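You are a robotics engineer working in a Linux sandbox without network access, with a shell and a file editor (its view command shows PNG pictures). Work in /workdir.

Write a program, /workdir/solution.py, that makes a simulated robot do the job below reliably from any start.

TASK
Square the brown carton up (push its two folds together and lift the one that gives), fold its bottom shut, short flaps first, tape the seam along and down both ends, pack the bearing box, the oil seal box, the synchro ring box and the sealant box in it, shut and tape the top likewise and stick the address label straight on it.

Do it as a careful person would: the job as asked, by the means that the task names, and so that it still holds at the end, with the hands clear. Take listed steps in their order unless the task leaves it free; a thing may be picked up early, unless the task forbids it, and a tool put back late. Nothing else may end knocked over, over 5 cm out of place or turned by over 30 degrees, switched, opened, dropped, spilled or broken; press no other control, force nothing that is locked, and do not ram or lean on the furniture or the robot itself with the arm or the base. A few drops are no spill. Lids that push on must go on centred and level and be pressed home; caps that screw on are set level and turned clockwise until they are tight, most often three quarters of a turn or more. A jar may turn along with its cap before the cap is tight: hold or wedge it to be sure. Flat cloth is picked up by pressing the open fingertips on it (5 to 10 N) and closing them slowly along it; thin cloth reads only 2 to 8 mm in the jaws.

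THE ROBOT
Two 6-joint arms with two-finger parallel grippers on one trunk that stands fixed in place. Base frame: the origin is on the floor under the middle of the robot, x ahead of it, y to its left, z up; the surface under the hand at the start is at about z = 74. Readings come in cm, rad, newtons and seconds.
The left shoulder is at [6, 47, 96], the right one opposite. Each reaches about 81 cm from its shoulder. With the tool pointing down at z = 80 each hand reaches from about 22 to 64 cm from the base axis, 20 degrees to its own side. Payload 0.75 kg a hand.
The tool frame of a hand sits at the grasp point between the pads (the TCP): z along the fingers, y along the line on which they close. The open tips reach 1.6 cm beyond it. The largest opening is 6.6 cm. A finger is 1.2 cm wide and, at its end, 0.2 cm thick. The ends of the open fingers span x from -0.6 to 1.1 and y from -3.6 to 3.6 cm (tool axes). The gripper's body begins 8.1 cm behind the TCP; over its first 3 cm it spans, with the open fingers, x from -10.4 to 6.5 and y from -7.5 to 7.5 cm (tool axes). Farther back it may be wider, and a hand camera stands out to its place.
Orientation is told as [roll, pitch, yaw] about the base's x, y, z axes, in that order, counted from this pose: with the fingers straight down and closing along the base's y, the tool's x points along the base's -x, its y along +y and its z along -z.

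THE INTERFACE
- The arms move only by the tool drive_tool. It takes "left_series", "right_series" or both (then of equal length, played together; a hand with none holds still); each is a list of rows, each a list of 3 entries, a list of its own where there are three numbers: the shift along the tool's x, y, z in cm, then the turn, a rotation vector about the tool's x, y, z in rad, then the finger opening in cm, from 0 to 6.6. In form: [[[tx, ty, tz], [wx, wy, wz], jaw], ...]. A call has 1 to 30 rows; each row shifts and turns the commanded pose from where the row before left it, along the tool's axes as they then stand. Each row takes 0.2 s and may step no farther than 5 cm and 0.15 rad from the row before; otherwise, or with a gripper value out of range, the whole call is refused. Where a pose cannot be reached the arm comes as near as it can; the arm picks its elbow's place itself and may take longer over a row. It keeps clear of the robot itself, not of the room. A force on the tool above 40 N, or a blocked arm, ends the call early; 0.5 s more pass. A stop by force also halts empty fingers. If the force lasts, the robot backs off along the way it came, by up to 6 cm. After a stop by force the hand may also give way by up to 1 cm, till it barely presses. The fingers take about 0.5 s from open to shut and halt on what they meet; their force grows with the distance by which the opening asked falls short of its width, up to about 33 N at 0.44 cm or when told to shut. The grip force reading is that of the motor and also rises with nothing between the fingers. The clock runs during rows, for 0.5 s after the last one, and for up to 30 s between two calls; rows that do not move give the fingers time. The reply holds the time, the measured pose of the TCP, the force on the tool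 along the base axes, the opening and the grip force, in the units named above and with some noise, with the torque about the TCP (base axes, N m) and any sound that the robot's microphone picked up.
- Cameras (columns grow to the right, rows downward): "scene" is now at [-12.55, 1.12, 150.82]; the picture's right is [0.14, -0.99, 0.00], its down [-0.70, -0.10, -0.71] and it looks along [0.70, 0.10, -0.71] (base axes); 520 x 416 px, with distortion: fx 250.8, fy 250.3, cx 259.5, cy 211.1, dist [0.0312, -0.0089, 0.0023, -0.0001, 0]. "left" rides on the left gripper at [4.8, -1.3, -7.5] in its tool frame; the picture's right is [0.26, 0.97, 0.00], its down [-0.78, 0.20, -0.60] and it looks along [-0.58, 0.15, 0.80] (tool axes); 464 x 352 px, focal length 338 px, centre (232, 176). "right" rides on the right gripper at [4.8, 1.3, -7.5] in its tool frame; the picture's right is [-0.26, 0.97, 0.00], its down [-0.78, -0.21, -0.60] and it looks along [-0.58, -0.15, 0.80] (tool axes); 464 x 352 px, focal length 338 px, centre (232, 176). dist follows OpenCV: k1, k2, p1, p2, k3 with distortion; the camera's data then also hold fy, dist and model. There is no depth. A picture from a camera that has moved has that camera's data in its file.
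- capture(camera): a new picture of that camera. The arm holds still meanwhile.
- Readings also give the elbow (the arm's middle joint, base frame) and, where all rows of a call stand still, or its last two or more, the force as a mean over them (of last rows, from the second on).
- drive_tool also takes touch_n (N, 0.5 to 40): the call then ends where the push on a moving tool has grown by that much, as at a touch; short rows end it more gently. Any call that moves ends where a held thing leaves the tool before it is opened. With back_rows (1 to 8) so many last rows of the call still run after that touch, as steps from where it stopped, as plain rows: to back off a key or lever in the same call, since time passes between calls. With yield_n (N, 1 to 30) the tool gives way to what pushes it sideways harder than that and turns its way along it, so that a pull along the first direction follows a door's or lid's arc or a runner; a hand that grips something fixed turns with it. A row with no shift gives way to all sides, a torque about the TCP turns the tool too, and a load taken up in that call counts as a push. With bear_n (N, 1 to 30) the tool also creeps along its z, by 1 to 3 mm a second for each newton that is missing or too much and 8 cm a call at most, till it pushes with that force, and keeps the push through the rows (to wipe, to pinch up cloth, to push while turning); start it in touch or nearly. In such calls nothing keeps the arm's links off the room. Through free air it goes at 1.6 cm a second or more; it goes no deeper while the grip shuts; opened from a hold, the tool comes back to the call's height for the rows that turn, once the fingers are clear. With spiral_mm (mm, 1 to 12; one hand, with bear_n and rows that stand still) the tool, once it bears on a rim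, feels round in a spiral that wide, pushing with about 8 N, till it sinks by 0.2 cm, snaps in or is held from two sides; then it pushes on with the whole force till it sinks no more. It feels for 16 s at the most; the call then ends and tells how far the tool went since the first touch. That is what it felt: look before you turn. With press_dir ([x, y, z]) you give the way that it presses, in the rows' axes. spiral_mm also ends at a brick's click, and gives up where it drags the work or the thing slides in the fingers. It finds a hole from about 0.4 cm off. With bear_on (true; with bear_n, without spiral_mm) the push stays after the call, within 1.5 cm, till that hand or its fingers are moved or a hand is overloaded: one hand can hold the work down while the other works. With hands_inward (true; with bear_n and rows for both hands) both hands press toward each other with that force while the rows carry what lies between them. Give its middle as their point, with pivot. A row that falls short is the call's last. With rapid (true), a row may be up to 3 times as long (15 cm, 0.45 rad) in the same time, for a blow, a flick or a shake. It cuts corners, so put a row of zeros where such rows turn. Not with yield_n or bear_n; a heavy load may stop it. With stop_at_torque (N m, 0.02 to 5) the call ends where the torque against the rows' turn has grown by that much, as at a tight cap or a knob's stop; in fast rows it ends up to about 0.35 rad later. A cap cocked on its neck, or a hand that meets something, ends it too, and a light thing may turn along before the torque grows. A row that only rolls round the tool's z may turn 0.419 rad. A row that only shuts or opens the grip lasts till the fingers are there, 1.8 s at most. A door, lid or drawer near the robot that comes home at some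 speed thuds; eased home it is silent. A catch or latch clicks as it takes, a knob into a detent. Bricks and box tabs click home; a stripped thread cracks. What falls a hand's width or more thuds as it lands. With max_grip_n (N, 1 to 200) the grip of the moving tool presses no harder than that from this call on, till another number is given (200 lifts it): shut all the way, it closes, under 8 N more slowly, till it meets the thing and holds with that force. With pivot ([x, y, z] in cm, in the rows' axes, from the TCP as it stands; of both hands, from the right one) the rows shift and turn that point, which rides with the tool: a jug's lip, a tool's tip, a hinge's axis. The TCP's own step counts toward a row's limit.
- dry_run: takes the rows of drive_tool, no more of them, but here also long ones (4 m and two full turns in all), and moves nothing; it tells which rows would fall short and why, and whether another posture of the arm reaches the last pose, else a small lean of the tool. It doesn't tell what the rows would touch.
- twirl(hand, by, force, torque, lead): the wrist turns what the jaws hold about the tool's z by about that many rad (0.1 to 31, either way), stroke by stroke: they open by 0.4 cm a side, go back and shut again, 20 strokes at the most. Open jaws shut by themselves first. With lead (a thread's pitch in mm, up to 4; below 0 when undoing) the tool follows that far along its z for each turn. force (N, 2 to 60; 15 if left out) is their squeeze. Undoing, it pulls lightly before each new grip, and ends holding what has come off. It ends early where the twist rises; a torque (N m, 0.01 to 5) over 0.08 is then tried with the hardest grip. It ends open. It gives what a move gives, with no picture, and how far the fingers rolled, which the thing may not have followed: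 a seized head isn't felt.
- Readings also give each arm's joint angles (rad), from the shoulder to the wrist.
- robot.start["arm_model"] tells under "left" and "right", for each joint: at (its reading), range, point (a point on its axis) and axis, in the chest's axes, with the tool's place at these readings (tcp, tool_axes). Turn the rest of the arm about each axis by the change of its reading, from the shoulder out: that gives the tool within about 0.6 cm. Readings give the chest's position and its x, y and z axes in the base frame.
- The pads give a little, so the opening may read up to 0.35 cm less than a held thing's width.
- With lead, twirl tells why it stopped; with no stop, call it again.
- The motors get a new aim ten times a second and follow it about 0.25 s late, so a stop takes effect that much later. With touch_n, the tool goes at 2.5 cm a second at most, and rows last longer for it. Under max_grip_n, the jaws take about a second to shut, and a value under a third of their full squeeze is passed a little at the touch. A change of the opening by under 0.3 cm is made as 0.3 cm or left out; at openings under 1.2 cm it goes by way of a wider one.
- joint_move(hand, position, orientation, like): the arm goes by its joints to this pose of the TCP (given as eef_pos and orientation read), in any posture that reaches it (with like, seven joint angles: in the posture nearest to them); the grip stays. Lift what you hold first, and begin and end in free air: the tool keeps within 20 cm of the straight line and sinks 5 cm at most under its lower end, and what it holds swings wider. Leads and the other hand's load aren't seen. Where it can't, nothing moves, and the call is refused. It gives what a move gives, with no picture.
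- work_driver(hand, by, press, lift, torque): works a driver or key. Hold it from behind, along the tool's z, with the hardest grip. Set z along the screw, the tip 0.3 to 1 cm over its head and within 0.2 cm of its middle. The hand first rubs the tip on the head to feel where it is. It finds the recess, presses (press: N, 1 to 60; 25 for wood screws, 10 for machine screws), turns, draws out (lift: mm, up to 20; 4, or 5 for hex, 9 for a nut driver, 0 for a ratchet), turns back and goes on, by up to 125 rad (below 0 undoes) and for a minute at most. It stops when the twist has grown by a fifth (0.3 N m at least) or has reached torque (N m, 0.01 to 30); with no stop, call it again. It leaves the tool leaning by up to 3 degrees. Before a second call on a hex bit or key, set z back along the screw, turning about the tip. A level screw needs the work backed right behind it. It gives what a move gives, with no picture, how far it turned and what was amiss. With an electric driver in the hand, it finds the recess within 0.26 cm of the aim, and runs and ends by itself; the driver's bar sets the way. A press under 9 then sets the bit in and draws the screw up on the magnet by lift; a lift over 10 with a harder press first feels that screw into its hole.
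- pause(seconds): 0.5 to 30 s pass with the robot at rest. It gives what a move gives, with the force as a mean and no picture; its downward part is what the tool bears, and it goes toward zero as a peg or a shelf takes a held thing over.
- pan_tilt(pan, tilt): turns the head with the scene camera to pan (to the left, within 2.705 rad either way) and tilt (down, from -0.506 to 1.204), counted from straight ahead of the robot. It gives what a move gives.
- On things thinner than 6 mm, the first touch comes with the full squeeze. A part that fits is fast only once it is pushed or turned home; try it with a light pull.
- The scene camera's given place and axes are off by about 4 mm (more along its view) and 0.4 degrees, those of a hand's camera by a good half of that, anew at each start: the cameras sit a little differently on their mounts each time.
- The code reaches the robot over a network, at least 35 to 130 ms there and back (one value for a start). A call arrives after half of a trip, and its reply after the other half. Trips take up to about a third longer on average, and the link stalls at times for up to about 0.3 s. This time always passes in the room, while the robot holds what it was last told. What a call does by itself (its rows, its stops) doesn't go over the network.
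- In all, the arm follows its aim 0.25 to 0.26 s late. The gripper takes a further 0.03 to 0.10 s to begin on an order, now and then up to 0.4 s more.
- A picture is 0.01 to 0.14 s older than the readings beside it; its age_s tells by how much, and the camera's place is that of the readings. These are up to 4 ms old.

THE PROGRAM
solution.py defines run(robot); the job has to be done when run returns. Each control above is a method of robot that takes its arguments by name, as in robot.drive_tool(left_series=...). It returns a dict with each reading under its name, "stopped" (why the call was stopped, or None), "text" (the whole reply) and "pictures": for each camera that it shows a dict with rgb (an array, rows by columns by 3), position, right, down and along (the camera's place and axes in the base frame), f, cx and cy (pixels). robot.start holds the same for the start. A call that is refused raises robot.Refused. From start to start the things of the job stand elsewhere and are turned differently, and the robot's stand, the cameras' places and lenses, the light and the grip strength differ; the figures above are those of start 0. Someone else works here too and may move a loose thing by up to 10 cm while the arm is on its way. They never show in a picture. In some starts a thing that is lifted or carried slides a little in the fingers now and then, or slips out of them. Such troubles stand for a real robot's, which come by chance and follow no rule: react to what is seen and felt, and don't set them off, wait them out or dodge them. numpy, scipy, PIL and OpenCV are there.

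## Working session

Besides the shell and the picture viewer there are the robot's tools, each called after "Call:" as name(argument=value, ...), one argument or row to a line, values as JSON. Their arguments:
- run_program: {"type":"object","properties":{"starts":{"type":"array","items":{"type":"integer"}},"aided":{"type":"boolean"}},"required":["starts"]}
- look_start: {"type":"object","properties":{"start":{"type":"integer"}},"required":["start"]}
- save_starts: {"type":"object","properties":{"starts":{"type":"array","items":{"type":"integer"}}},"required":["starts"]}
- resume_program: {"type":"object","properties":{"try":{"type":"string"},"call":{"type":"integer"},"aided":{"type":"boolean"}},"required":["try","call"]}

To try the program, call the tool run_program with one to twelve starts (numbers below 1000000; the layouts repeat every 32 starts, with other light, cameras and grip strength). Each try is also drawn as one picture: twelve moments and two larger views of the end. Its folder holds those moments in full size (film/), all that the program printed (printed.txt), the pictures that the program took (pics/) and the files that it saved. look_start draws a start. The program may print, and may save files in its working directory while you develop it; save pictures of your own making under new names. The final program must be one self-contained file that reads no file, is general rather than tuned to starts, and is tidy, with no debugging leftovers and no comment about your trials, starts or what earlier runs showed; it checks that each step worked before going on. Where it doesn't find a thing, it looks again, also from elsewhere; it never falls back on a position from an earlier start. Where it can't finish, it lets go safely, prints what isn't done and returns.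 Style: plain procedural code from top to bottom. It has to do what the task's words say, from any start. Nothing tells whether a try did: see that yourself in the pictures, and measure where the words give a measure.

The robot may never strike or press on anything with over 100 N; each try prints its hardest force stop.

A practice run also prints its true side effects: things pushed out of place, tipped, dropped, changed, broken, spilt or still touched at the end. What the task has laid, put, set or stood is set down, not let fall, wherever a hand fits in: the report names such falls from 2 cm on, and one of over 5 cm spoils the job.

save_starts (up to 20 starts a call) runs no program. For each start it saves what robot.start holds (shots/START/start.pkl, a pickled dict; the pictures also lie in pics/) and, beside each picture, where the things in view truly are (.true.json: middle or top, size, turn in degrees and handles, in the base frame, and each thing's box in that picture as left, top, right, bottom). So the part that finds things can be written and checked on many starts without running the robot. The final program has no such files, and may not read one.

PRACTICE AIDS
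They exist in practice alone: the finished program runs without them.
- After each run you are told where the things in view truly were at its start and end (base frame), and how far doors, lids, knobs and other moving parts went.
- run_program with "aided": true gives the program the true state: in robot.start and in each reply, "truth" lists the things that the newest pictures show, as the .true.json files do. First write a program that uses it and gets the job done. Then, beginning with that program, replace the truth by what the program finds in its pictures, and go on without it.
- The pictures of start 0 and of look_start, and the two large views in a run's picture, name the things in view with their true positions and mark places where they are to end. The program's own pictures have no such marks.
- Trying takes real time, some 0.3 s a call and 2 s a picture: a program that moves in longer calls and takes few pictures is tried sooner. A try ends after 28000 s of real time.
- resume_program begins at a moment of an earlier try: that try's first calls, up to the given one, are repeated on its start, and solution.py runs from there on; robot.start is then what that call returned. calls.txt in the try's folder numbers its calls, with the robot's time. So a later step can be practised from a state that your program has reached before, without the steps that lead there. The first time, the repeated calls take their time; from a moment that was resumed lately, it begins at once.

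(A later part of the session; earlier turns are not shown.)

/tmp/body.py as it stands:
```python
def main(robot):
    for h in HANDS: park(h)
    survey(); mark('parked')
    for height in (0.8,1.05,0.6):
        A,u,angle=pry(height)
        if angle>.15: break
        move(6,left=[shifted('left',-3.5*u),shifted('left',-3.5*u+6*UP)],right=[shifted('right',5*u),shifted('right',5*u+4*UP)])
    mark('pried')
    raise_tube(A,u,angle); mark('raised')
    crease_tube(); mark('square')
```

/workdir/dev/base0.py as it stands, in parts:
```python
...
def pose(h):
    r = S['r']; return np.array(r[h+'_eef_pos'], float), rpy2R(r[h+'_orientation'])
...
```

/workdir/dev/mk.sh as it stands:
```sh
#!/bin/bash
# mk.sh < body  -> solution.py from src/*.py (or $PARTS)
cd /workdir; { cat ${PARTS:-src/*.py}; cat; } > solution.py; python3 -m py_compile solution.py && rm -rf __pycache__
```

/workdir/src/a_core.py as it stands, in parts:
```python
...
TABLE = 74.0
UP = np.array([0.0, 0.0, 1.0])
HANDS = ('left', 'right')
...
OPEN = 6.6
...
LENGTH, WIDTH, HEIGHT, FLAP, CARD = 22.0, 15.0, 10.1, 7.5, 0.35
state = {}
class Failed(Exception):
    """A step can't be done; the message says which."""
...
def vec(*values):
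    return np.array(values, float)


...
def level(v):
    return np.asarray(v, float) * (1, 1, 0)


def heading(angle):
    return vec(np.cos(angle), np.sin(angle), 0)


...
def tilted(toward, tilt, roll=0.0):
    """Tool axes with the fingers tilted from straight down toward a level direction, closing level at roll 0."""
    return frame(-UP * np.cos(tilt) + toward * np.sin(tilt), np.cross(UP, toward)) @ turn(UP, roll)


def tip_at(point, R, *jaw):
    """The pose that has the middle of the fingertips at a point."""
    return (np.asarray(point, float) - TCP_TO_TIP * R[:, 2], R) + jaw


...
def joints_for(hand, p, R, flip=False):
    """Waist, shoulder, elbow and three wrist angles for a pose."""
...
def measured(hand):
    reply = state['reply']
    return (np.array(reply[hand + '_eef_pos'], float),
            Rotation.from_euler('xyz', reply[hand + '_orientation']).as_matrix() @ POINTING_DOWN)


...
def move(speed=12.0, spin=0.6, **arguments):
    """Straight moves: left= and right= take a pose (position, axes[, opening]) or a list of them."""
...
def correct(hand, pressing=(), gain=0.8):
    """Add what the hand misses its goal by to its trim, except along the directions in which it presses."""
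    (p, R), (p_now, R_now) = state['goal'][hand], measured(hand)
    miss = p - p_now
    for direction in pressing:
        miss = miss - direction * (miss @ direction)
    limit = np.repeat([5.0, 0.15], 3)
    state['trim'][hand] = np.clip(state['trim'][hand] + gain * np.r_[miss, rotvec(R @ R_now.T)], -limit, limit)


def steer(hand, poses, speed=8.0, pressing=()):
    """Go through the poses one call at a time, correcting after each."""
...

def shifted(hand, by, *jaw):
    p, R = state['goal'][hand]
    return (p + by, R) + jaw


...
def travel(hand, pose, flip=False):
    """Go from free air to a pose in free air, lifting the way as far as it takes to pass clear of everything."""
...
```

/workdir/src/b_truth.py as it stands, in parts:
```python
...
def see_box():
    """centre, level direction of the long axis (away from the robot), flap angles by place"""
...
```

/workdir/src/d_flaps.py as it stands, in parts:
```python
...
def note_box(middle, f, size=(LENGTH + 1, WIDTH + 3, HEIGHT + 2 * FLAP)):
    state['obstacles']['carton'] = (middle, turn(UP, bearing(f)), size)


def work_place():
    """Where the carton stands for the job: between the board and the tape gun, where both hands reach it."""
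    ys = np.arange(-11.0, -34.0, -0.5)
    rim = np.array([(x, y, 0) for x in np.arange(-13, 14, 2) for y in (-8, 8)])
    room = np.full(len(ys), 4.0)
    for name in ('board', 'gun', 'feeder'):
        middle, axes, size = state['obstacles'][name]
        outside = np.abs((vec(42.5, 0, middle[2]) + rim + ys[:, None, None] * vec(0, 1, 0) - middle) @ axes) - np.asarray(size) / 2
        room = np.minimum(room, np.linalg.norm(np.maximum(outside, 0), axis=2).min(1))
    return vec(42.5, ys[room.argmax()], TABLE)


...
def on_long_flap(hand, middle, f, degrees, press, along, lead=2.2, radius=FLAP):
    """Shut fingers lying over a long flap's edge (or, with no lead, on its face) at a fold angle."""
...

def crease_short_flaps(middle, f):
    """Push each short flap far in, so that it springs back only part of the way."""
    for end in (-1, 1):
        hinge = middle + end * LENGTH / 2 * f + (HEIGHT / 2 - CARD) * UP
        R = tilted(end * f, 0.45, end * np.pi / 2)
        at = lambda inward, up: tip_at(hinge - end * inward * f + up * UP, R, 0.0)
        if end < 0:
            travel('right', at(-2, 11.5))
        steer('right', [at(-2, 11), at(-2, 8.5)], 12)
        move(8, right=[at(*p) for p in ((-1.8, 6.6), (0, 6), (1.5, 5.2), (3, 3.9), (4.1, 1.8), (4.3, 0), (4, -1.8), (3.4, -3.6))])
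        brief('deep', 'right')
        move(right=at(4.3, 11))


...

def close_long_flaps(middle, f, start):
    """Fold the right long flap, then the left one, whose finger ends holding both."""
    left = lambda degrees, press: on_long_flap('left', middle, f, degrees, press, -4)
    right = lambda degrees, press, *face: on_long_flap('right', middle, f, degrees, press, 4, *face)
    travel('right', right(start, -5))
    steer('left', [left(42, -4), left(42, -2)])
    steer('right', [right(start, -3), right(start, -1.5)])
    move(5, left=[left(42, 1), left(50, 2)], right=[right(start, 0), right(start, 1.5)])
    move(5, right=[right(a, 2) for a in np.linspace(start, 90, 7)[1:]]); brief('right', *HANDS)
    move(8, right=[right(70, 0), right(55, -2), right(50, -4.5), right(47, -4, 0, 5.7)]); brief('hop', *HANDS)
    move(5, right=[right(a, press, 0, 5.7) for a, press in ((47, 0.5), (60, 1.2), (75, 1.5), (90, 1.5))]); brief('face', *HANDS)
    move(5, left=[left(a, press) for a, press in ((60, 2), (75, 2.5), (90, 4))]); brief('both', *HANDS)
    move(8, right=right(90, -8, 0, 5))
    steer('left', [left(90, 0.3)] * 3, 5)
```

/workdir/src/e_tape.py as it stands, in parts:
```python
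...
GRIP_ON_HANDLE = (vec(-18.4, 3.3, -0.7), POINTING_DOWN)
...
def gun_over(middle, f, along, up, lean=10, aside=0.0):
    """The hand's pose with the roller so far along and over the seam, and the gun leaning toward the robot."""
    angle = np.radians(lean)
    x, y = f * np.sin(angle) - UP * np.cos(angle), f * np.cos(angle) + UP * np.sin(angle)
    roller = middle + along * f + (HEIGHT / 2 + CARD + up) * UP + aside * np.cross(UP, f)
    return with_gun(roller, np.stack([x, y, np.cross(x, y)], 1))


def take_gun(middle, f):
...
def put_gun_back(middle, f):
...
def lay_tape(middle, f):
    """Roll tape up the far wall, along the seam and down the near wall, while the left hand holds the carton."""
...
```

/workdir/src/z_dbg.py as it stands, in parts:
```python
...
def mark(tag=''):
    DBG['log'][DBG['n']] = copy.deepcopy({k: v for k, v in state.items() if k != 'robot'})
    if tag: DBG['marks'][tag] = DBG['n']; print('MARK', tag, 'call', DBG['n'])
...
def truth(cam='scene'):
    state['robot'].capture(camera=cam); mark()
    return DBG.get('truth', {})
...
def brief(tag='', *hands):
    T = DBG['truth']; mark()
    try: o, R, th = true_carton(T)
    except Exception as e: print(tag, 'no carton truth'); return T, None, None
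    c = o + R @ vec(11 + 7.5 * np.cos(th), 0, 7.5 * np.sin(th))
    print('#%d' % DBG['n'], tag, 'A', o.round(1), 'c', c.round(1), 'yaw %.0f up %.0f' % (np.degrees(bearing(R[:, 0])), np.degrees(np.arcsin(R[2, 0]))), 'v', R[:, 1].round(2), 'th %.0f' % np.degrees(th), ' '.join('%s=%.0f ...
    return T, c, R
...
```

```bash
cd /workdir; head -c 2600 runs/073_start15/printed.txt
```

```text
#59 stood A [53.3 -4.  86.6] c [ 42.2 -11.6  86.6] yaw -179 up 0 v [-0.  0. -1.] th 88 
#65 deep A [53.3 -4.  86.6] c [ 42.3 -11.7  86.6] yaw -179 up 0 v [-0.  0. -1.] th 89 rightB=119 r [ 34.9 -11.8  88.9]
#69 deep A [51.3 -4.2 86.6] c [ 40.3 -12.   86.6] yaw -178 up 0 v [-0.  0. -1.] th 89 leftB=52 rightB=61 r [ 51.1 -12.   92.1]
MARK creased call 70
#71 creased A [47.6 -4.3 86.6] c [ 36.5 -12.1  86.6] yaw -178 up -0 v [ 0. -0. -1.] th 88 leftB=24 rightB=60
#82 hold A [45.4 -4.8 86.9] c [ 34.6 -12.5  86.8] yaw -179 up -0 v [-0.    0.02 -1.  ] th 91 backB=-2 leftB=24 rightB=93 l [ 42.8  -6.5 100.5] r [ 39.1 -14.9  89.4]
#83 left A [47.1 -9.5 86.6] c [ 35.  -14.4  86.4] yaw 167 up 0 v [ 0.    0.02 -1.  ] th 92 backT=19 frontB=4 leftB=24 rightB=94 l [ 44.5 -11.7  98.7] r [ 39.4 -15.5  89. ]
#84 out A [47.2 -9.5 86.6] c [ 35.1 -14.4  86.5] yaw 167 up 0 v [-0.    0.02 -1.  ] th 92 frontB=4 frontT=-6 leftB=24 rightB=84 l [ 44.7 -11.7  98.7] r [ 38.5 -15.2 103.6]
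#85 STOP drive_tool stopped in row 6 (left hand): the force on the tool passed its limit at 40 N (the readings are from after the 
#85 down A [ 48.5 -10.5  86.6] c [ 36.1 -15.5  87.6] yaw 168 up 6 v [-0.09  0.02 -1.  ] th 90 frontB=2 frontT=-4 leftB=24 rightB=61 l [ 47.2 -12.6  98.9] r [ 38.5 -15.2 103.8]
MARK tucked call 86
#87 tucked A [ 46.1 -10.4  86.6] c [ 33.8 -15.2  86.6] yaw 167 up 0 v [-0.  0. -1.] th 91 frontT=-4 leftB=24 rightB=61
#97 STOP drive_tool stopped in row 10 (right hand): the force on the tool passed its limit at 40 N (the readings are from after th
#97 right A [47.5 -7.3 86.6] c [ 34.9 -12.2  86.6] yaw 167 up -0 v [ 0.  0. -1.] th 89 backB=3 backT=-9 frontB=2 leftB=24 rightB=60 l [ 30.6 -14.4  96.7] r [ 39.1 -15.2  98.6]
#98 hop A [46.4 -7.2 86.6] c [ 33.9 -12.3  86.6] yaw 169 up 0 v [-0. -0. -1.] th 88 backT=-6 leftB=24 rightB=60 l [ 30.  -14.5  96.6] r [ 36.7 -19.2  99.8]
#99 STOP drive_tool stopped in row 8 (right hand): the force on the tool passed its limit at 40 N (the readings are from after the
#99 face A [47.3 -6.3 86.6] c [ 34.9 -11.5  86.6] yaw 169 up 0 v [ 0.  0. -1.] th 88 backB=3 backT=-7 frontT=4 leftB=24 rightB=60 l [ 31.4 -13.9  96.6] r [ 37.4 -18.3  99.2]
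#100 STOP drive_tool stopped in row 11 (left hand): the force on the tool passed its limit at 40 N (the readings are from after the
#100 both A [46.5 -9.8 86.4] c [ 34.  -15.4  86.5] yaw 171 up -0 v [-0.   -0.02 -1.  ] th 87 backT=3 leftB=24 rightB=60 l [ 30.3 -17.6  96.4] r [ 37.4 -18.4  99.2]
#104 STOP drive_tool stopped in row 3 (left hand): the force on the tool passed its limit at 40 N (the readings are f
```

```bash
cd /workdir; cat > dev/lib.py <<'EOF'
import glob
for f in sorted(glob.glob('/workdir/src/*.py')): exec(open(f).read())
EOF
cat > /tmp/t.py <<'EOF'
exec(open('/workdir/dev/lib.py').read())
for tau in (0,8):
  X=vec(-np.cos(np.radians(tau)),0,np.sin(np.radians(tau))); G=np.stack([X,vec(0,1,0),np.cross(X,vec(0,1,0))],1)
  state['grip']=(GRIP_ON_HANDLE[0],G.T)
  for zc in (86.6,79.4):
   for x,y,yaw in ((40,-11,0),(43,-11,0),(40,-17,0),(43,-17,0),(40,-24,0),(43,-24,0),(43,-24,20),(43,-24,-20),(43,-11,15),(43,-11,-15)):
    c=vec(x,y,zc); f=heading(np.radians(yaw))
    print(tau,zc,x,y,yaw,*[joints_for('right',*gun_over(c,f,*p)).round(1)[[2,3,4,5]] for p in ((15,5,10),(14.5,-5,10),(0,0,22),(-16,.5,36),(-16,-2.5,55),(-11.4,-6.5,55))])
EOF
python3 /tmp/t.py | sed -n '1,4p;11,40p'
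```

```text
0 86.6 40 -11 0 [1.  1.6 1.2 1.3] [1.3 1.7 1.3 1. ] [2.  1.8 1.1 0.6] [2.5 2.3 0.8 0. ] [ 2.7  2.8  0.9 -0.8] [ 2.7  2.6  1.2 -0.7]
0 86.6 43 -11 0 [0.8 1.6 1.3 1.5] [1.1 1.7 1.3 1.1] [1.9 1.8 1.2 0.6] [2.5 2.2 0.9 0.1] [ 2.7  2.6  1.  -0.6] [ 2.6  2.4  1.2 -0.7]
0 86.6 40 -17 0 [1.1 1.6 1.4 1.3] [1.4 1.7 1.4 1. ] [2.1 1.8 1.3 0.6] [2.7 2.1 0.9 0.2] [ 2.9  2.6  0.9 -0.6] [ 2.9  2.4  1.3 -0.7]
0 86.6 43 -17 0 [0.9 1.6 1.4 1.4] [1.2 1.6 1.4 1.1] [2.  1.7 1.3 0.6] [2.6 2.  1.  0.3] [ 2.8  2.4  1.  -0.5] [ 2.8  2.2  1.3 -0.6]
0 79.4 40 -11 0 [1.2 1.7 1.3 1.1] [1.3 1.7 1.3 0.9] [2.1 1.9 1.2 0.4] [ 2.7  2.5  1.  -0.3] [ 2.8  2.9  1.3 -0.9] [ 2.7  2.6  1.5 -0.9]
0 79.4 43 -11 0 [1.  1.6 1.3 1.2] [1.1 1.7 1.3 1. ] [2.  1.9 1.2 0.4] [ 2.6  2.4  1.1 -0.2] [ 2.7  2.7  1.3 -0.8] [ 2.6  2.5  1.5 -0.9]
0 79.4 40 -17 0 [1.3 1.6 1.4 1.1] [1.4 1.7 1.4 0.8] [2.2 1.8 1.3 0.4] [ 2.8  2.3  1.1 -0.2] [ 2.9  2.7  1.5 -0.9] [ 2.8  2.4  1.6 -1. ]
0 79.4 43 -17 0 [1.1 1.6 1.4 1.2] [1.2 1.7 1.4 0.9] [2.1 1.8 1.3 0.4] [ 2.7  2.2  1.2 -0.1] [ 2.9  2.5  1.5 -0.9] [ 2.8  2.3  1.6 -1. ]
0 79.4 40 -24 0 [1.4 1.6 1.5 1.1] [1.5 1.6 1.5 0.8] [2.3 1.7 1.5 0.4] [2.9 1.9 1.3 0. ] [ 3.1  2.2  1.6 -1. ] [ 3.   1.9  1.7 -1.2]
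0 79.4 43 -24 0 [1.2 1.6 1.5 1.1] [1.3 1.6 1.5 0.9] [2.1 1.6 1.5 0.4] [ 2.8  1.8  1.4 -0. ] [ 3.1  2.   1.6 -0.9] [ 2.9  1.9  1.6 -1.1]
0 79.4 43 -24 20 [0.5 1.6 1.7 1.5] [0.8 1.5 1.7 1.1] [1.9 1.4 1.8 0.5] [ 2.6  1.1  1.9 -0.1] [ 2.8  0.9  1.7 -0.8] [ 2.6  1.1  1.6 -0.9]
0 79.4 43 -24 -20 [1.6 1.7 1.3 0.9] [1.7 1.8 1.3 0.7] [2.4 2.  1.2 0.3] [ 2.8  2.9  1.  -0.5] [ 2.8 -3.   1.4 -1. ] [ 2.8  3.   1.6 -1. ]
0 79.4 43 -11 15 [0.2 1.6 1.5 1.6] [0.5 1.6 1.5 1.3] [1.8 1.7 1.5 0.5] [ 2.6  1.8  1.4 -0. ] [ 2.8  1.9  1.5 -0.7] [ 2.6  1.8  1.5 -0.8]
0 79.4 43 -11 -15 [1.4 1.8 1.1 1. ] [1.5 1.9 1.1 0.7] [2.1 2.2 1.  0.2] [ 2.5  3.   0.9 -0.6] [ 2.5 -3.   1.2 -1. ] [ 2.5  3.1  1.3 -0.9]
8 86.6 40 -11 0 [1.  1.4 1.2 1.5] [1.2 1.5 1.2 1.1] [2.  1.7 1.  0.7] [2.5 2.3 0.5 0.1] [ 2.7  3.1  0.7 -0.9] [ 2.7  2.8  1.  -0.8]
8 86.6 43 -11 0 [0.7 1.4 1.3 1.6] [1.  1.5 1.2 1.2] [1.9 1.7 1.  0.8] [2.5 2.2 0.6 0.2] [ 2.7  2.8  0.8 -0.8] [ 2.7  2.6  1.  -0.7]
8 86.6 40 -17 0 [1.1 1.4 1.3 1.4] [1.3 1.5 1.3 1.1] [2.1 1.6 1.1 0.7] [2.6 2.  0.6 0.4] [ 2.9  3.   0.7 -0.8] [ 2.9  2.6  1.  -0.7]
8 86.6 43 -17 0 [0.9 1.4 1.4 1.5] [1.2 1.5 1.3 1.2] [2.  1.6 1.2 0.8] [2.6 1.9 0.8 0.4] [ 2.8  2.6  0.8 -0.6] [ 2.8  2.4  1.1 -0.6]
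8 86.6 40 -24 0 [1.2 1.4 1.5 1.4] [1.4 1.5 1.4 1. ] [2.2 1.5 1.3 0.7] [2.7 1.6 1.  0.7] [ 3.   2.1  0.6 -0.1] [ 3.   2.1  1.2 -0.5]
8 86.6 43 -24 0 [0.9 1.4 1.5 1.4] [1.2 1.5 1.4 1.1] [2.  1.5 1.4 0.7] [2.7 1.6 1.1 0.6] [ 3.   1.9  0.9 -0. ] [ 2.9  2.   1.3 -0.5]
8 86.6 43 -24 20 [0.2 1.5 1.8 1.7] [0.7 1.4 1.7 1.3] [1.8 1.4 1.7 0.8] [2.5 1.2 1.9 0.4] [ 2.8  1.   1.9 -0.3] [ 2.7  1.1  1.7 -0.5]
8 86.6 43 -24 -20 [1.4 1.5 1.2 1.3] [1.6 1.6 1.2 1. ] [2.2 1.8 0.9 0.7] [ 2.6 -3.1  0.3 -0.7] [ 2.7 -2.6  0.8 -1.3] [ 2.8 -3.   1.  -1. ]
8 86.6 43 -11 15 [0.2 1.4 1.5 1.8] [0.2 1.4 1.5 1.6] [1.7 1.5 1.3 0.8] [2.5 1.7 1.2 0.4] [ 2.8  1.9  1.1 -0.3] [ 2.7  1.9  1.3 -0.5]
8 86.6 43 -11 -15 [1.2 1.5 1.  1.4] [1.4 1.7 1.  1. ] [2.  1.9 0.7 0.6] [ 2.3 -3.   0.4 -0.8] [ 2.4 -2.7  0.8 -1.3] [ 2.5 -3.   0.9 -1.1]
8 79.4 40 -11 0 [1.2 1.5 1.2 1.2] [1.3 1.6 1.2 0.9] [2.1 1.9 1.  0.5] [ 2.6  2.6  0.8 -0.3] [ 2.8  3.1  1.2 -1. ] [ 2.7  2.9  1.4 -0.9]
8 79.4 43 -11 0 [0.9 1.5 1.2 1.3] [1.1 1.6 1.2 1. ] [2.  1.8 1.1 0.5] [ 2.6  2.4  0.8 -0.2] [ 2.7  2.9  1.2 -0.9] [ 2.7  2.7  1.3 -0.9]
8 79.4 40 -17 0 [1.3 1.5 1.3 1.2] [1.4 1.6 1.3 0.9] [2.2 1.7 1.2 0.5] [ 2.8  2.3  0.8 -0.1] [ 3.   3.   1.3 -0.9] [ 2.9  2.7  1.5 -1. ]
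8 79.4 43 -17 0 [1.1 1.5 1.3 1.3] [1.2 1.5 1.3 1. ] [2.1 1.7 1.2 0.5] [ 2.7  2.2  0.9 -0. ] [ 2.9  2.8  1.3 -0.9] [ 2.8  2.5  1.5 -0.9]
8 79.4 40 -24 0 [1.3 1.5 1.4 1.1] [1.5 1.5 1.4 0.9] [2.3 1.6 1.3 0.5] [2.9 1.8 1.1 0.2] [ 3.2  2.7  1.3 -0.9] [ 3.1  2.2  1.6 -1.2]
8 79.4 43 -24 0 [1.1 1.5 1.4 1.2] [1.3 1.5 1.4 0.9] [2.2 1.6 1.4 0.5] [2.9 1.8 1.2 0.2] [ 3.1  2.3  1.4 -0.8] [ 3.   2.1  1.5 -1.1]
8 79.4 43 -24 20 [0.5 1.5 1.7 1.5] [0.8 1.4 1.7 1.2] [1.9 1.3 1.7 0.5] [2.6 1.1 1.8 0. ] [ 2.8  0.9  1.7 -0.7] [ 2.7  1.1  1.6 -0.8]
8 79.4 43 -24 -20 [1.6 1.6 1.2 1.1] [1.7 1.7 1.2 0.7] [2.4 2.  1.  0.4] [ 2.8 -3.1  0.7 -0.6] [ 2.8 -2.7  1.2 -1.1] [ 2.8 -3.   1.5 -1. ]
8 79.4 43 -11 15 [0.2 1.4 1.5 1.7] [0.5 1.4 1.4 1.3] [1.8 1.6 1.3 0.6] [2.6 1.8 1.2 0.1] [ 2.8  2.1  1.3 -0.7] [ 2.7  2.   1.4 -0.8]
8 79.4 43 -11 -15 [1.4 1.6 1.  1.1] [1.5 1.8 1.  0.8] [2.1 2.2 0.8 0.3] [ 2.4 -3.1  0.7 -0.7] [ 2.5 -2.8  1.1 -1.1] [ 2.5 -3.   1.2 -1. ]
```

```bash
cd /workdir; python3 - <<'EOF'
s=open('src/d_flaps.py').read()
i=s.index('def crease_short_flaps'); j=s.index('def close_long_flaps')
s=s[:i]+'''def crease_short_flaps(middle, f, splay):
    """Push each short flap far in, so that it springs back only part of the way; the left hand pins the carton."""
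    for end in (1, -1):
        pin = lambda press: on_long_flap('left', middle, f, splay, press, -6.5 * end, 1.6)
        hinge = middle + end * LENGTH / 2 * f + (HEIGHT / 2 - CARD) * UP
        R = tilted(end * f, 0.45, end * np.pi / 2)
        at = lambda inward, up: tip_at(hinge - end * inward * f + up * UP, R, 0.0)
        if end > 0:
            travel('left', pin(-5))
            travel('right', at(-2, 11.5))
        else:
            move(left=[shifted('left', 5 * UP), pin(-4)], right=at(-2, 13))
        steer('left', [pin(-2.5), pin(-1.2)])
        move(5, left=pin(1.8))
        steer('right', [at(-2, 10), at(-2, 8.5)], 12)
        move(8, right=[at(*p) for p in ((-1.8, 6.6), (0, 6), (1.5, 5.0), (3, 3.6), (4.1, 1.6), (4.4, 0), (4.2, -1.8), (3.8, -3.8))])
        brief('deep', *HANDS)
        move(right=at(4.3, 13))


def tuck_short_flaps(middle, f, splay):
    """Hold both short flaps down with the open right hand while the left folds its long flap over them."""
    R = tilted(f, 0.62, np.pi / 2)
    top = middle + HEIGHT / 2 * UP
    holding = lambda up, far: tip_at(top + far * f - 3 * np.cross(UP, f) + up * UP - 3.45 * R[:, 1], R, OPEN)
    left = lambda degrees, press: on_long_flap('left', middle, f, degrees, press, 6.5, 1.6 + degrees / 150)
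    travel('right', holding(12, 5.7))
    steer('right', [holding(8, 5.7), holding(5, 5.7)])
    steer('right', [holding(1.5, 5.4), holding(-0.3, 5.2), holding(-0.3, 5.2)], 5); brief('hold', *HANDS)
    move(5, left=[left(a, 2) for a in np.linspace(splay, 50, 5)[1:]]); brief('left', *HANDS)
    move(8, right=holding(16, 5)); brief('out', *HANDS)
    move(5, left=[left(a, 2) for a in (65, 80, 90)]); brief('down', *HANDS)
    move(8, left=[left(70, 0), left(55, -2), left(45, -5)])


'''+s[j:]
s=s.replace("""    ys = np.arange(-11.0, -34.0, -0.5)
    rim = np.array([(x, y, 0) for x in np.arange(-13, 14, 2) for y in (-8, 8)])
    room = np.full(len(ys), 4.0)""","""    places = np.array([(42.5 + 0.25 * min(d, 10), -11 - d, TABLE) for d in np.arange(0, 20, 0.5)])
    rim = np.array([(x, y, 0) for x in np.arange(-12, 13, 2) for y in (-8, 8)] + [(x, y, 0) for x in (16, 20) for y in (-3, 3)])
    room = np.full(len(places), 3.0)""").replace("""(vec(42.5, 0, middle[2]) + rim + ys[:, None, None] * vec(0, 1, 0) - middle) @ axes)""","level(places[:, None] + rim - middle) @ axes)").replace("return vec(42.5, ys[room.argmax()], TABLE)","return places[room.argmax()]")
open('src/d_flaps.py','w').write(s)
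EOF
dev/mk.sh <<'EOF'
FROM=(72,58)
def need(ok,what):
    if not ok: raise Failed(what)
def main(robot):
    c,f,fl=see_box(); note_box(c,f); brief('stood')
    crease_short_flaps(c,f,0); mark('creased')
    c,f,fl=see_box(); brief('creased'); need(min(fl['near'],fl['far'])>.9,'shorts')
    tuck_short_flaps(c,f,0); mark('tucked')
    c,f,fl=see_box(); brief('tucked'); need(fl['left']>.5,'tuck')
    close_long_flaps(c,f,0); brief('held','left'); mark('held')
    c,f,fl=see_box(); note_box(c-3.5*UP,f,(23,17,18.5)); need(fl['left']>1.45,'close')
    take_gun(c,f); mark('hover')
    lay_tape(c,f); mark('taped')
    move(left=shifted('left',10*UP))
    put_gun_back(c,f); mark('back'); print(truth().get('red tape gun'))
EOF
```

```text
(no output)
```

Call:
resume_program(
  try="072_start15",
  call=58,
  aided=true,
)

```text
start 15: the program ran to its end; ended at 160 s after 52 calls; force stops 0; side effects: sp carton back bottom is still touched; sp carton front bottom is still touched; picture: runs/074_start15/film.png
truly, at the start (base frame, cm): brown carton middle [42.5, -2.5, 74.2], turned -90.0 degrees; bearing box middle [33.5, 17.7, 76.0], turned -86.0 degrees; brown carton inside top [38.0, -2.5, 81.8], turned -90.0 degrees; oil seal box middle [33.8, 27.3, 75.9], turned -95.0 degrees; synchro ring box middle [47.5, 17.7, 76.4], turned -93.0 degrees; sealant box middle [47.0, 27.3, 76.3], turned 2.0 degrees; address label middle [63.4, 18.0, 81.5], turned -90.0 degrees; order board middle [42.0, 22.5, 74.4], turned -90.0 degrees; brown carton left bottom flap middle [34.0, 1.0, 74.8], turned to 0.0 degrees (shut 90.0, open 0.0); brown carton front bottom flap middle [33.6, -2.5, 74.2], turned to 0.0 degrees (shut 90.0, open 0.0); brown carton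 back bottom flap middle [33.6, -17.5, 75.1], turned to 0.0 degrees (shut 90.0, open 0.0); brown carton left wall middle [42.5, 1.0, 74.8], turned to 2.0 degrees (shut 90.0, open 0.0); brown carton back wall middle [42.5, -17.5, 75.1], turned to 178.0 degrees (shut 90.0, open 0.0); brown carton left top flap middle [51.0, 1.0, 74.8], turned to 0.0 degrees (shut 90.0, open 0.0); label feeder middle [66.0, 18.0, 77.7], turned -90.0 degrees; brown carton front top flap middle [51.4, -2.5, 74.2], turned to 0.0 degrees (shut 90.0, open 0.0)
truly, at the end (base frame, cm): brown carton middle [41.7, -4.5, 86.6], turned 175.0 degrees; bearing box middle [33.5, 17.7, 76.0], turned -86.0 degrees; oil seal box middle [33.8, 27.3, 75.9], turned -95.0 degrees; synchro ring box middle [47.5, 17.8, 76.4], turned -93.0 degrees; sealant box middle [47.0, 27.4, 76.3], turned 2.0 degrees; address label middle [63.4, 18.0, 81.5], turned -90.0 degrees; brown carton back bottom flap middle [40.6, -16.1, 92.6], turned to 76.0 degrees (shut 90.0, open 0.0); brown carton front bottom flap middle [41.4, -8.1, 92.7], turned to 74.9 degrees (shut 90.0, open 0.0); brown carton right bottom flap middle [33.7, -11.5, 91.4], turned to 88.9 degrees (shut 90.0, open 0.0); brown carton left bottom flap middle [48.4, -12.7, 91.4], turned to 88.8 degrees (shut 90.0, open 0.0); brown carton right wall middle [29.9, -11.2, 86.6], turned to 89.6 degrees (shut 90.0, open 0.0); brown carton left wall middle [52.2, -13.1, 86.6], turned to 89.6 degrees (shut 90.0, open 0.0); brown carton right top flap middle [29.9, -11.1, 78.2], turned to -0.0 degrees (shut 90.0, open 0.0); carton leaflet middle [74.0, -18.0, 87.3], turned -90.0 degrees; red tape gun middle [45.0, -40.0, 76.9], turned 0.0 degrees; order board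 middle [42.0, 22.6, 74.4], turned -90.0 degrees
truly, parts that move: brown carton left bottom flap turns from 90 (shut) to 0 (open) degrees: 0 at the start, 0 to 113.3 on the way, 88.8 at the end; brown carton front bottom flap turns from 90 (shut) to 0 (open) degrees: 0 at the start, -0.3 to 90.2 on the way, 74.9 at the end; brown carton back bottom flap turns from 90 (shut) to 0 (open) degrees: 0 at the start, -7.2 to 90.3 on the way, 76 at the end; brown carton left wall turns from 90 (shut) to 0 (open) degrees: 2 at the start, 2 to 89.9 on the way, 89.6 at the end; brown carton back wall turns from 90 (shut) to 0 (open) degrees: 178 at the start, 90.1 to 178 on the way, 90.4 at the end; brown carton left top flap turns from 90 (shut) to 0 (open) degrees: 0 at the start, 0 to 0 on the way, -0 at the end; brown carton front top flap turns from 90 (shut) to 0 (open) degrees: 0 at the start, -1.1 to 4.3 on the way, 0.7 at the end; brown carton right bottom flap turns from 90 (shut) to 0 (open) degrees: -0 at the start, -0 to 116.5 on the way, 88.9 at the end
#59 stood A [53.3 -4.  86.6] c [ 42.2 -11.6  86.6] yaw -179 up 0 v [-0.  0. -1.] th 88 
#69 deep A [53.3 -4.  86.6] c [ 42.3 -11.7  86.6] yaw -179 up -0 v [ 0. -0. -1.] th 89 frontB=2 leftB=113 l [35.6 -6.  98.8] r [ 49.3 -11.6  90. ]
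#77 deep A [53.3 -4.1 86.6] c [ 42.2 -11.8  86.6] yaw -179 up 0 v [-0. -0. -1.] th 88 leftB=57 rightB=116 l [48.6 -5.8 98.7] r [ 35. -12.  89.]
MARK creased call 78
#79 creased A [53.3 -4.2 86.6] c [ 42.1 -11.8  86.6] yaw -179 up -0 v [ 0. -0. -1.] th 88 leftB=57 rightB=59
#87 hold A [52.8 -4.7 86.6] c [ 41.4 -12.   86.6] yaw 179 up -0 v [ 0.  0. -1.] th 87 backB=-6 leftB=89 rightB=94 l [48.1 -6.2 98.7] r [ 45.2 -15.1  89.8]
#88 left A [52.8 -4.7 86.7] c [ 41.4 -12.1  86.6] yaw 179 up -0 v [ 0.  0. -1.] th 87 backB=-7 frontB=54 leftB=94 rightB=98 l [ 48.1 -12.4  95.7] r [ 45.  -15.1  89.4]
#89 out A [52.3 -5.  86.6] c [ 40.8 -12.3  86.7] yaw 179 up 0 v [-0.  0. -1.] th 87 frontB=55 leftB=89 rightB=86 l [ 47.6 -12.8  95.6] r [ 42.4 -14.1 102.1]
#90 down A [53.2 -5.2 86.6] c [ 41.7 -12.4  87.3] yaw 178 up 3 v [-0.06  0.   -1.  ] th 87 backT=3 frontB=90 leftB=90 rightB=90 l [ 48.7 -14.5  91.4] r [ 42.3 -14.  102.2]
MARK tucked call 91
#92 tucked A [53.1 -5.3 86.6] c [ 41.4 -12.2  86.6] yaw 177 up -0 v [ 0.  0. -1.] th 87 frontB=44 leftB=89 rightB=84
#102 right A [52.8 -5.  86.6] c [ 41.2 -11.7  86.6] yaw 176 up -0 v [ 0.  0. -1.] th 90 backB=90 frontB=41 frontT=4 leftB=92 rightB=90 l [ 37.3 -12.4  96.7] r [45.7 -9.7 91.4]
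#103 hop A [52.7 -5.6 86.6] c [ 41.  -12.2  86.6] yaw 175 up 0 v [-0.  0. -1.] th 89 backB=45 frontB=41 leftB=87 rightB=87 l [ 37.2 -12.4  96.7] r [ 45.7 -15.6  99.1]
#104 face A [52.7 -5.5 86.6] c [ 41.  -12.   86.6] yaw 175 up -0 v [ 0.  0. -1.] th 90 backB=90 frontB=41 leftB=90 rightB=90 l [ 37.2 -12.4  96.7] r [ 45.7 -13.8  92. ]
#105 both A [52.7 -5.5 86.6] c [ 41.  -12.   86.6] yaw 175 up -0 v [ 0.  0. -1.] th 90 backB=90 frontB=80 leftB=90 rightB=90 l [ 37.  -14.8  92.4] r [ 45.7 -13.8  92. ]
#109 held A [52.7 -5.6 86.6] c [ 41.  -12.1  86.6] yaw 175 up 0 v [-0. -0. -1.] th 90 backB=76 frontB=75 leftB=89 rightB=89 l [ 37.1 -14.7  93. ]
MARK held call 109
FAILED close
```

```bash
cd /workdir; head -c -1900 runs/074_start15/printed.txt
```

```text
#59 stood A [53.3 -4.  86.6] c [ 42.2 -11.6  86.6] yaw -179 up 0 v [-0.  0. -1.] th 88 
#69 deep A [53.3 -4.  86.6] c [ 42.3 -11.7  86.6] yaw -179 up -0 v [ 0. -0. -1.] th 89 frontB=2 leftB=113 l [35.6 -6.  98.8] r [ 49.3 -11.6  90. ]
#77 deep A [53.3 -4.1 
```

```bash
cd /workdir; python3 - <<'EOF'
s=open('src/d_flaps.py').read()
s=s.replace("left = lambda degrees, press: on_long_flap('left', middle, f, degrees, press, -4)","left = lambda degrees, press: on_long_flap('left', middle, f, degrees, press, -4, 1.9)")
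s=s.replace("    steer('left', [left(90, 0.3)] * 3, 5)\n","    bear_down('left', left(90, -0.3))\n")
open('src/d_flaps.py','w').write(s)
s=open('src/a_core.py').read()
s=s.replace("np.repeat([5.0, 0.15], 3)","np.repeat([6.5, 0.15], 3)")
s=s.replace("def shifted(",'''def bear_down(hand, pose):
    """Keep the push that the hand exerts, and add to it till the hand is down at the pose."""
    state['trim'][hand][:3] = state['aim'][hand][0] - pose[0]
    for _ in range(4):
        move(5, **{hand: pose})
        if measured(hand)[0][2] < pose[0][2] + 0.15:
            break
        correct(hand, gain=1.0)


def shifted(''')
open('src/a_core.py','w').write(s)
s=open('solution.py').read()
b=s[s.rindex('FROM='):].replace('FROM=(72,58)','FROM=(74,91)')
i=b.index("    c,f,fl=see_box(); note_box(c,f)"); j=b.index("    c,f,fl=see_box(); brief('tucked')")
open('/tmp/body.py','w').write((b[:i]+b[j:]).replace('1.45','1.38'))
EOF
dev/mk.sh < /tmp/body.py
```

```text
(no output)
```

Call:
resume_program(
  try="074_start15",
  call=91,
  aided=true,
)

```text
start 15: the program ran to its end; ended at 260 s after 95 calls; force stops 0; side effects: none; picture: runs/075_start15/film.png
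truly, at the start (base frame, cm): brown carton middle [42.5, -2.5, 74.2], turned -90.0 degrees; bearing box middle [33.5, 17.7, 76.0], turned -86.0 degrees; brown carton inside top [38.0, -2.5, 81.8], turned -90.0 degrees; oil seal box middle [33.8, 27.3, 75.9], turned -95.0 degrees; synchro ring box middle [47.5, 17.7, 76.4], turned -93.0 degrees; sealant box middle [47.0, 27.3, 76.3], turned 2.0 degrees; address label middle [63.4, 18.0, 81.5], turned -90.0 degrees; order board middle [42.0, 22.5, 74.4], turned -90.0 degrees; brown carton left bottom flap middle [34.0, 1.0, 74.8], turned to 0.0 degrees (shut 90.0, open 0.0); brown carton front bottom flap middle [33.6, -2.5, 74.2], turned to 0.0 degrees (shut 90.0, open 0.0); brown carton back bottom flap middle [33.6, -17.5, 75.1], turned to 0.0 degrees (shut 90.0, open 0.0); brown carton left wall middle [42.5, 1.0, 74.8], turned to 2.0 degrees (shut 90.0, open 0.0); brown carton back wall middle [42.5, -17.5, 75.1], turned to 178.0 degrees (shut 90.0, open 0.0); brown carton left top flap middle [51.0, 1.0, 74.8], turned to 0.0 degrees (shut 90.0, open 0.0); label feeder middle [66.0, 18.0, 77.7], turned -90.0 degrees; brown carton front top flap middle [51.4, -2.5, 74.2], turned to 0.0 degrees (shut 90.0, open 0.0)
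truly, at the end (base frame, cm): brown carton middle [42.5, -4.4, 86.6], turned 179.0 degrees; bearing box middle [33.5, 17.7, 76.0], turned -86.0 degrees; brown carton inside top [42.4, -12.1, 91.1], turned 179.0 degrees; oil seal box middle [33.8, 27.3, 75.9], turned -95.0 degrees; synchro ring box middle [47.5, 17.8, 76.4], turned -93.0 degrees; sealant box middle [47.0, 27.4, 76.3], turned 2.0 degrees; address label middle [63.4, 18.0, 81.5], turned -90.0 degrees; brown carton front bottom flap middle [42.5, -8.2, 91.7], turned to 90.2 degrees (shut 90.0, open 0.0); brown carton right bottom flap middle [35.0, -11.9, 91.3], turned to 89.9 degrees (shut 90.0, open 0.0); red tape gun middle [45.3, -40.2, 76.9], turned 0.0 degrees; brown carton back bottom flap middle [42.3, -16.0, 91.7], turned to 90.1 degrees (shut 90.0, open 0.0); brown carton left bottom flap middle [49.7, -12.2, 91.3], turned to 89.9 degrees (shut 90.0, open 0.0); brown carton right wall middle [31.2, -11.9, 86.6], turned to 89.7 degrees (shut 90.0, open 0.0); brown carton left wall middle [53.5, -12.3, 86.6], turned to 89.7 degrees (shut 90.0, open 0.0); brown carton back wall middle [42.2, -19.8, 86.6], turned to 90.3 degrees (shut 90.0, open 0.0); brown carton front top flap middle [42.5, -4.4, 77.8], turned to 0.4 degrees (shut 90.0, open 0.0)
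truly, parts that move: brown carton left bottom flap turns from 90 (shut) to 0 (open) degrees: 0 at the start, 0 to 113.3 on the way, 89.9 at the end; brown carton front bottom flap turns from 90 (shut) to 0 (open) degrees: 0 at the start, -0.3 to 90.3 on the way, 90.2 at the end; brown carton back bottom flap turns from 90 (shut) to 0 (open) degrees: 0 at the start, -7.2 to 90.3 on the way, 90.1 at the end; brown carton left wall turns from 90 (shut) to 0 (open) degrees: 2 at the start, 2 to 89.8 on the way, 89.7 at the end; brown carton back wall turns from 90 (shut) to 0 (open) degrees: 178 at the start, 90.2 to 178 on the way, 90.3 at the end; brown carton left top flap turns from 90 (shut) to 0 (open) degrees: 0 at the start, 0 to 0 on the way, -0 at the end; brown carton front top flap turns from 90 (shut) to 0 (open) degrees: 0 at the start, -1.1 to 3.9 on the way, 0.4 at the end; brown carton right bottom flap turns from 90 (shut) to 0 (open) degrees: -0 at the start, -0 to 116.5 on the way, 89.9 at the end
05 both A [52.7 -5.3 86.6] c [ 41.  -11.8  86.6] yaw 175 up -0 v [ 0.  0. -1.] th 90 backB=90 frontB=81 leftB=90 rightB=90 l [ 37.1 -14.4  92.3] r [ 45.7 -13.9  92. ]
#107 held A [52.7 -5.4 86.6] c [ 41.  -11.8  86.6] yaw 175 up 0 v [-0. -0. -1.] th 90 backB=82 frontB=81 leftB=89 rightB=89 l [ 37.1 -14.5  92.4]
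MARK held call 107
#121 OUT OF REACH ['right hand out of reach, approached as far as the arm can: row 4 (row 4: joint 5 at its end (1 is at the shoulder); short by 0.9 cm and 0.035 rad)']
grip [-18.03   3.12  -1.23] tau 6.0
MARK hover call 123
#129 beside nom [14.3  0.  -5.2] true [14.9  0.3 -5.1] trim [ 0.2  0.4 -0.5] gap 2.16 box [ 0.1 -0.2] [89, 87]
#132 wall nom [12.  -0.4 -4.9] true [12.5  0.  -4.7] trim [-0.3  0.6  1.4] gap 2.16 box [ 0.1 -0.2] [90, 87]
#137 up nom [10.3  0.4  0.3] true [11.2  0.9  0.5] trim [-0.6  1.   1.7] gap 2.16 box [-0.6 -0.1] [90, 87]
#141 over nom [8.3 0.1 1.2] true [9.2 0.7 1.4] trim [0.1 0.4 0.6] gap 2.16 box [-0.6 -0.1] [90, 88]
#146 top nom [1.3 0.2 0.6] true [2.2 0.5 1. ] trim [ 0.1  0.5 -1. ] gap 2.16 box [-0.6 -0.1] [90, 90]
#148 left on nom [1.2 0.2 0.6] true [2.3 0.5 1. ] trim [ 0.1  0.5 -1. ] gap 2.16 box [-0.6 -0.1] [90, 90]
#148  l tip [38.8 -5.8 91.5] miss [ 0.2  0.  -0.6] [-3. -1.  1.] trim [-0.   0.1 -1.1] F [-2.  1. 11.] gap 0.0 q [-0.8  0.7  1.6 -1.7  0.8  2.2]
#154 top nom [-11.2  -0.    0.2] true [-8.9  0.4  1. ] trim [-0.   0.6 -1.4] gap 2.27 box [-0.6 -0.1] [90, 90]
#157 past nom [-16.4  -0.3  -0.3] true [-15.7   0.   -0. ] trim [0.3 0.3 1.2] gap 2.16 box [-0.6 -0.1] [90, 90]
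#159 OUT OF REACH ['right hand out of reach, approached as far as the arm can: row 4 (row 4: joint 4 at its end (1 is at the shoulder); short by 1.1 cm and 0.035 rad)']
#159 lean nom [-15.7   0.1  -1.8] true [-14.6   0.1  -1.5] trim [0. 0. 0.] gap 2.16 box [-0.6 -0.1] [90, 90]
#162 wall nom [-11.7  -0.4  -3. ] true [-12.   -0.4  -4.2] trim [1.  0.2 0.5] gap 2.3 box [ 0.7 -0.1] [90, 90]
#166 down nom [-10.9  -0.1  -6.2] true [-11.4  -0.8  -7.5] trim [ 0.7 -0.3 -0.2] gap 2.34 box [ 1.3 -0.1] [90, 90]
#170 cut nom [-12.6   0.2  -6.2] true [-14.1  -0.1  -6.6] trim [ 1.1 -0.2  0.6] gap 2.34 box [ 1.4 -0.1] [90, 90]
#174 away nom [-16.8 -12.   -2.8] true [-18.3 -12.3  -3.8] trim [-0.1 -0.2  0.3] gap 2.34 box [ 1.4 -0.1] [90, 90]
MARK taped call 175
MARK back call 185
{'name': 'red tape gun', 'centre': [45.3, -40.2, 76.9], 'size': [30.7, 12.5, 5.8], 'yaw': 0.0, 'tilt': 0, 'foot_top_z': [74.0, 79.8], 'handles': [[36.0, -42.0, 76.9]]}
```

```bash
cd /workdir; head -c -1900 runs/075_start15/printed.txt
```

```text
#92 tucked A [53.1 -5.3 86.6] c [ 41.4 -12.2  86.6] yaw 177 up -0 v [ 0.  0. -1.] th 87 frontB=44 leftB=89 rightB=84
#102 right A [52.8 -5.  86.6] c [ 41.2 -11.6  86.6] yaw 175 up -0 v [ 0.  0. -1.] th 90 backB=90 frontB=40 frontT=4 leftB=92 rightB=90 l [ 37.4 -12.1  96.8] r [45.7 -9.6 91.4]
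#103 hop A [52.6 -5.6 86.6] c [ 40.9 -12.1  86.6] yaw 175 up 0 v [-0.  0. -1.] th 90 backB=45 frontB=41 leftB=86 rightB=87 l [ 37.3 -12.1  96.8] r [ 45.6 -15.5  99.1]
#104 face A [52.7 -5.5 86.6] c [ 41.  -12.   86.6] yaw 175 up -0 v [ 0.  0. -1.] th 90 backB=90 frontB=41 leftB=90 rightB=90 l [ 37.4 -12.1  96.8] r [ 45.7 -13.8  92. ]
#105 both A [52.7 -5.3 86.6] c [ 41.  -11.8  86.6] yaw 175 up -0 v [ 0.  0. -1.] th 90 backB=90 frontB=81 leftB=90 rightB=90 l [ 37.1 -14.4  92.3] r [ 45.7 -13.9  92. ]
#107 held A [52.7 -5.4 86.6] c [ 41.  -11.8  86.6] yaw 175 up 0 v [-0. -0. -1.] th 90 backB=82 frontB=81 leftB=89 rightB=89 l [ 37.1 -14.5  92.4]
MARK held call 107
#121 OUT OF REACH ['right hand out of reach, approached as far as the arm can: row 4 (row 4: joint 5 at its end (1 is at the shoulder); short by 0.9 cm and 0.035 rad)']
grip [-18.03   3.12  -1.23] tau 6.0
MARK hover call 123
#129 beside nom [14.3  0.  -5.2] true [14.9
```

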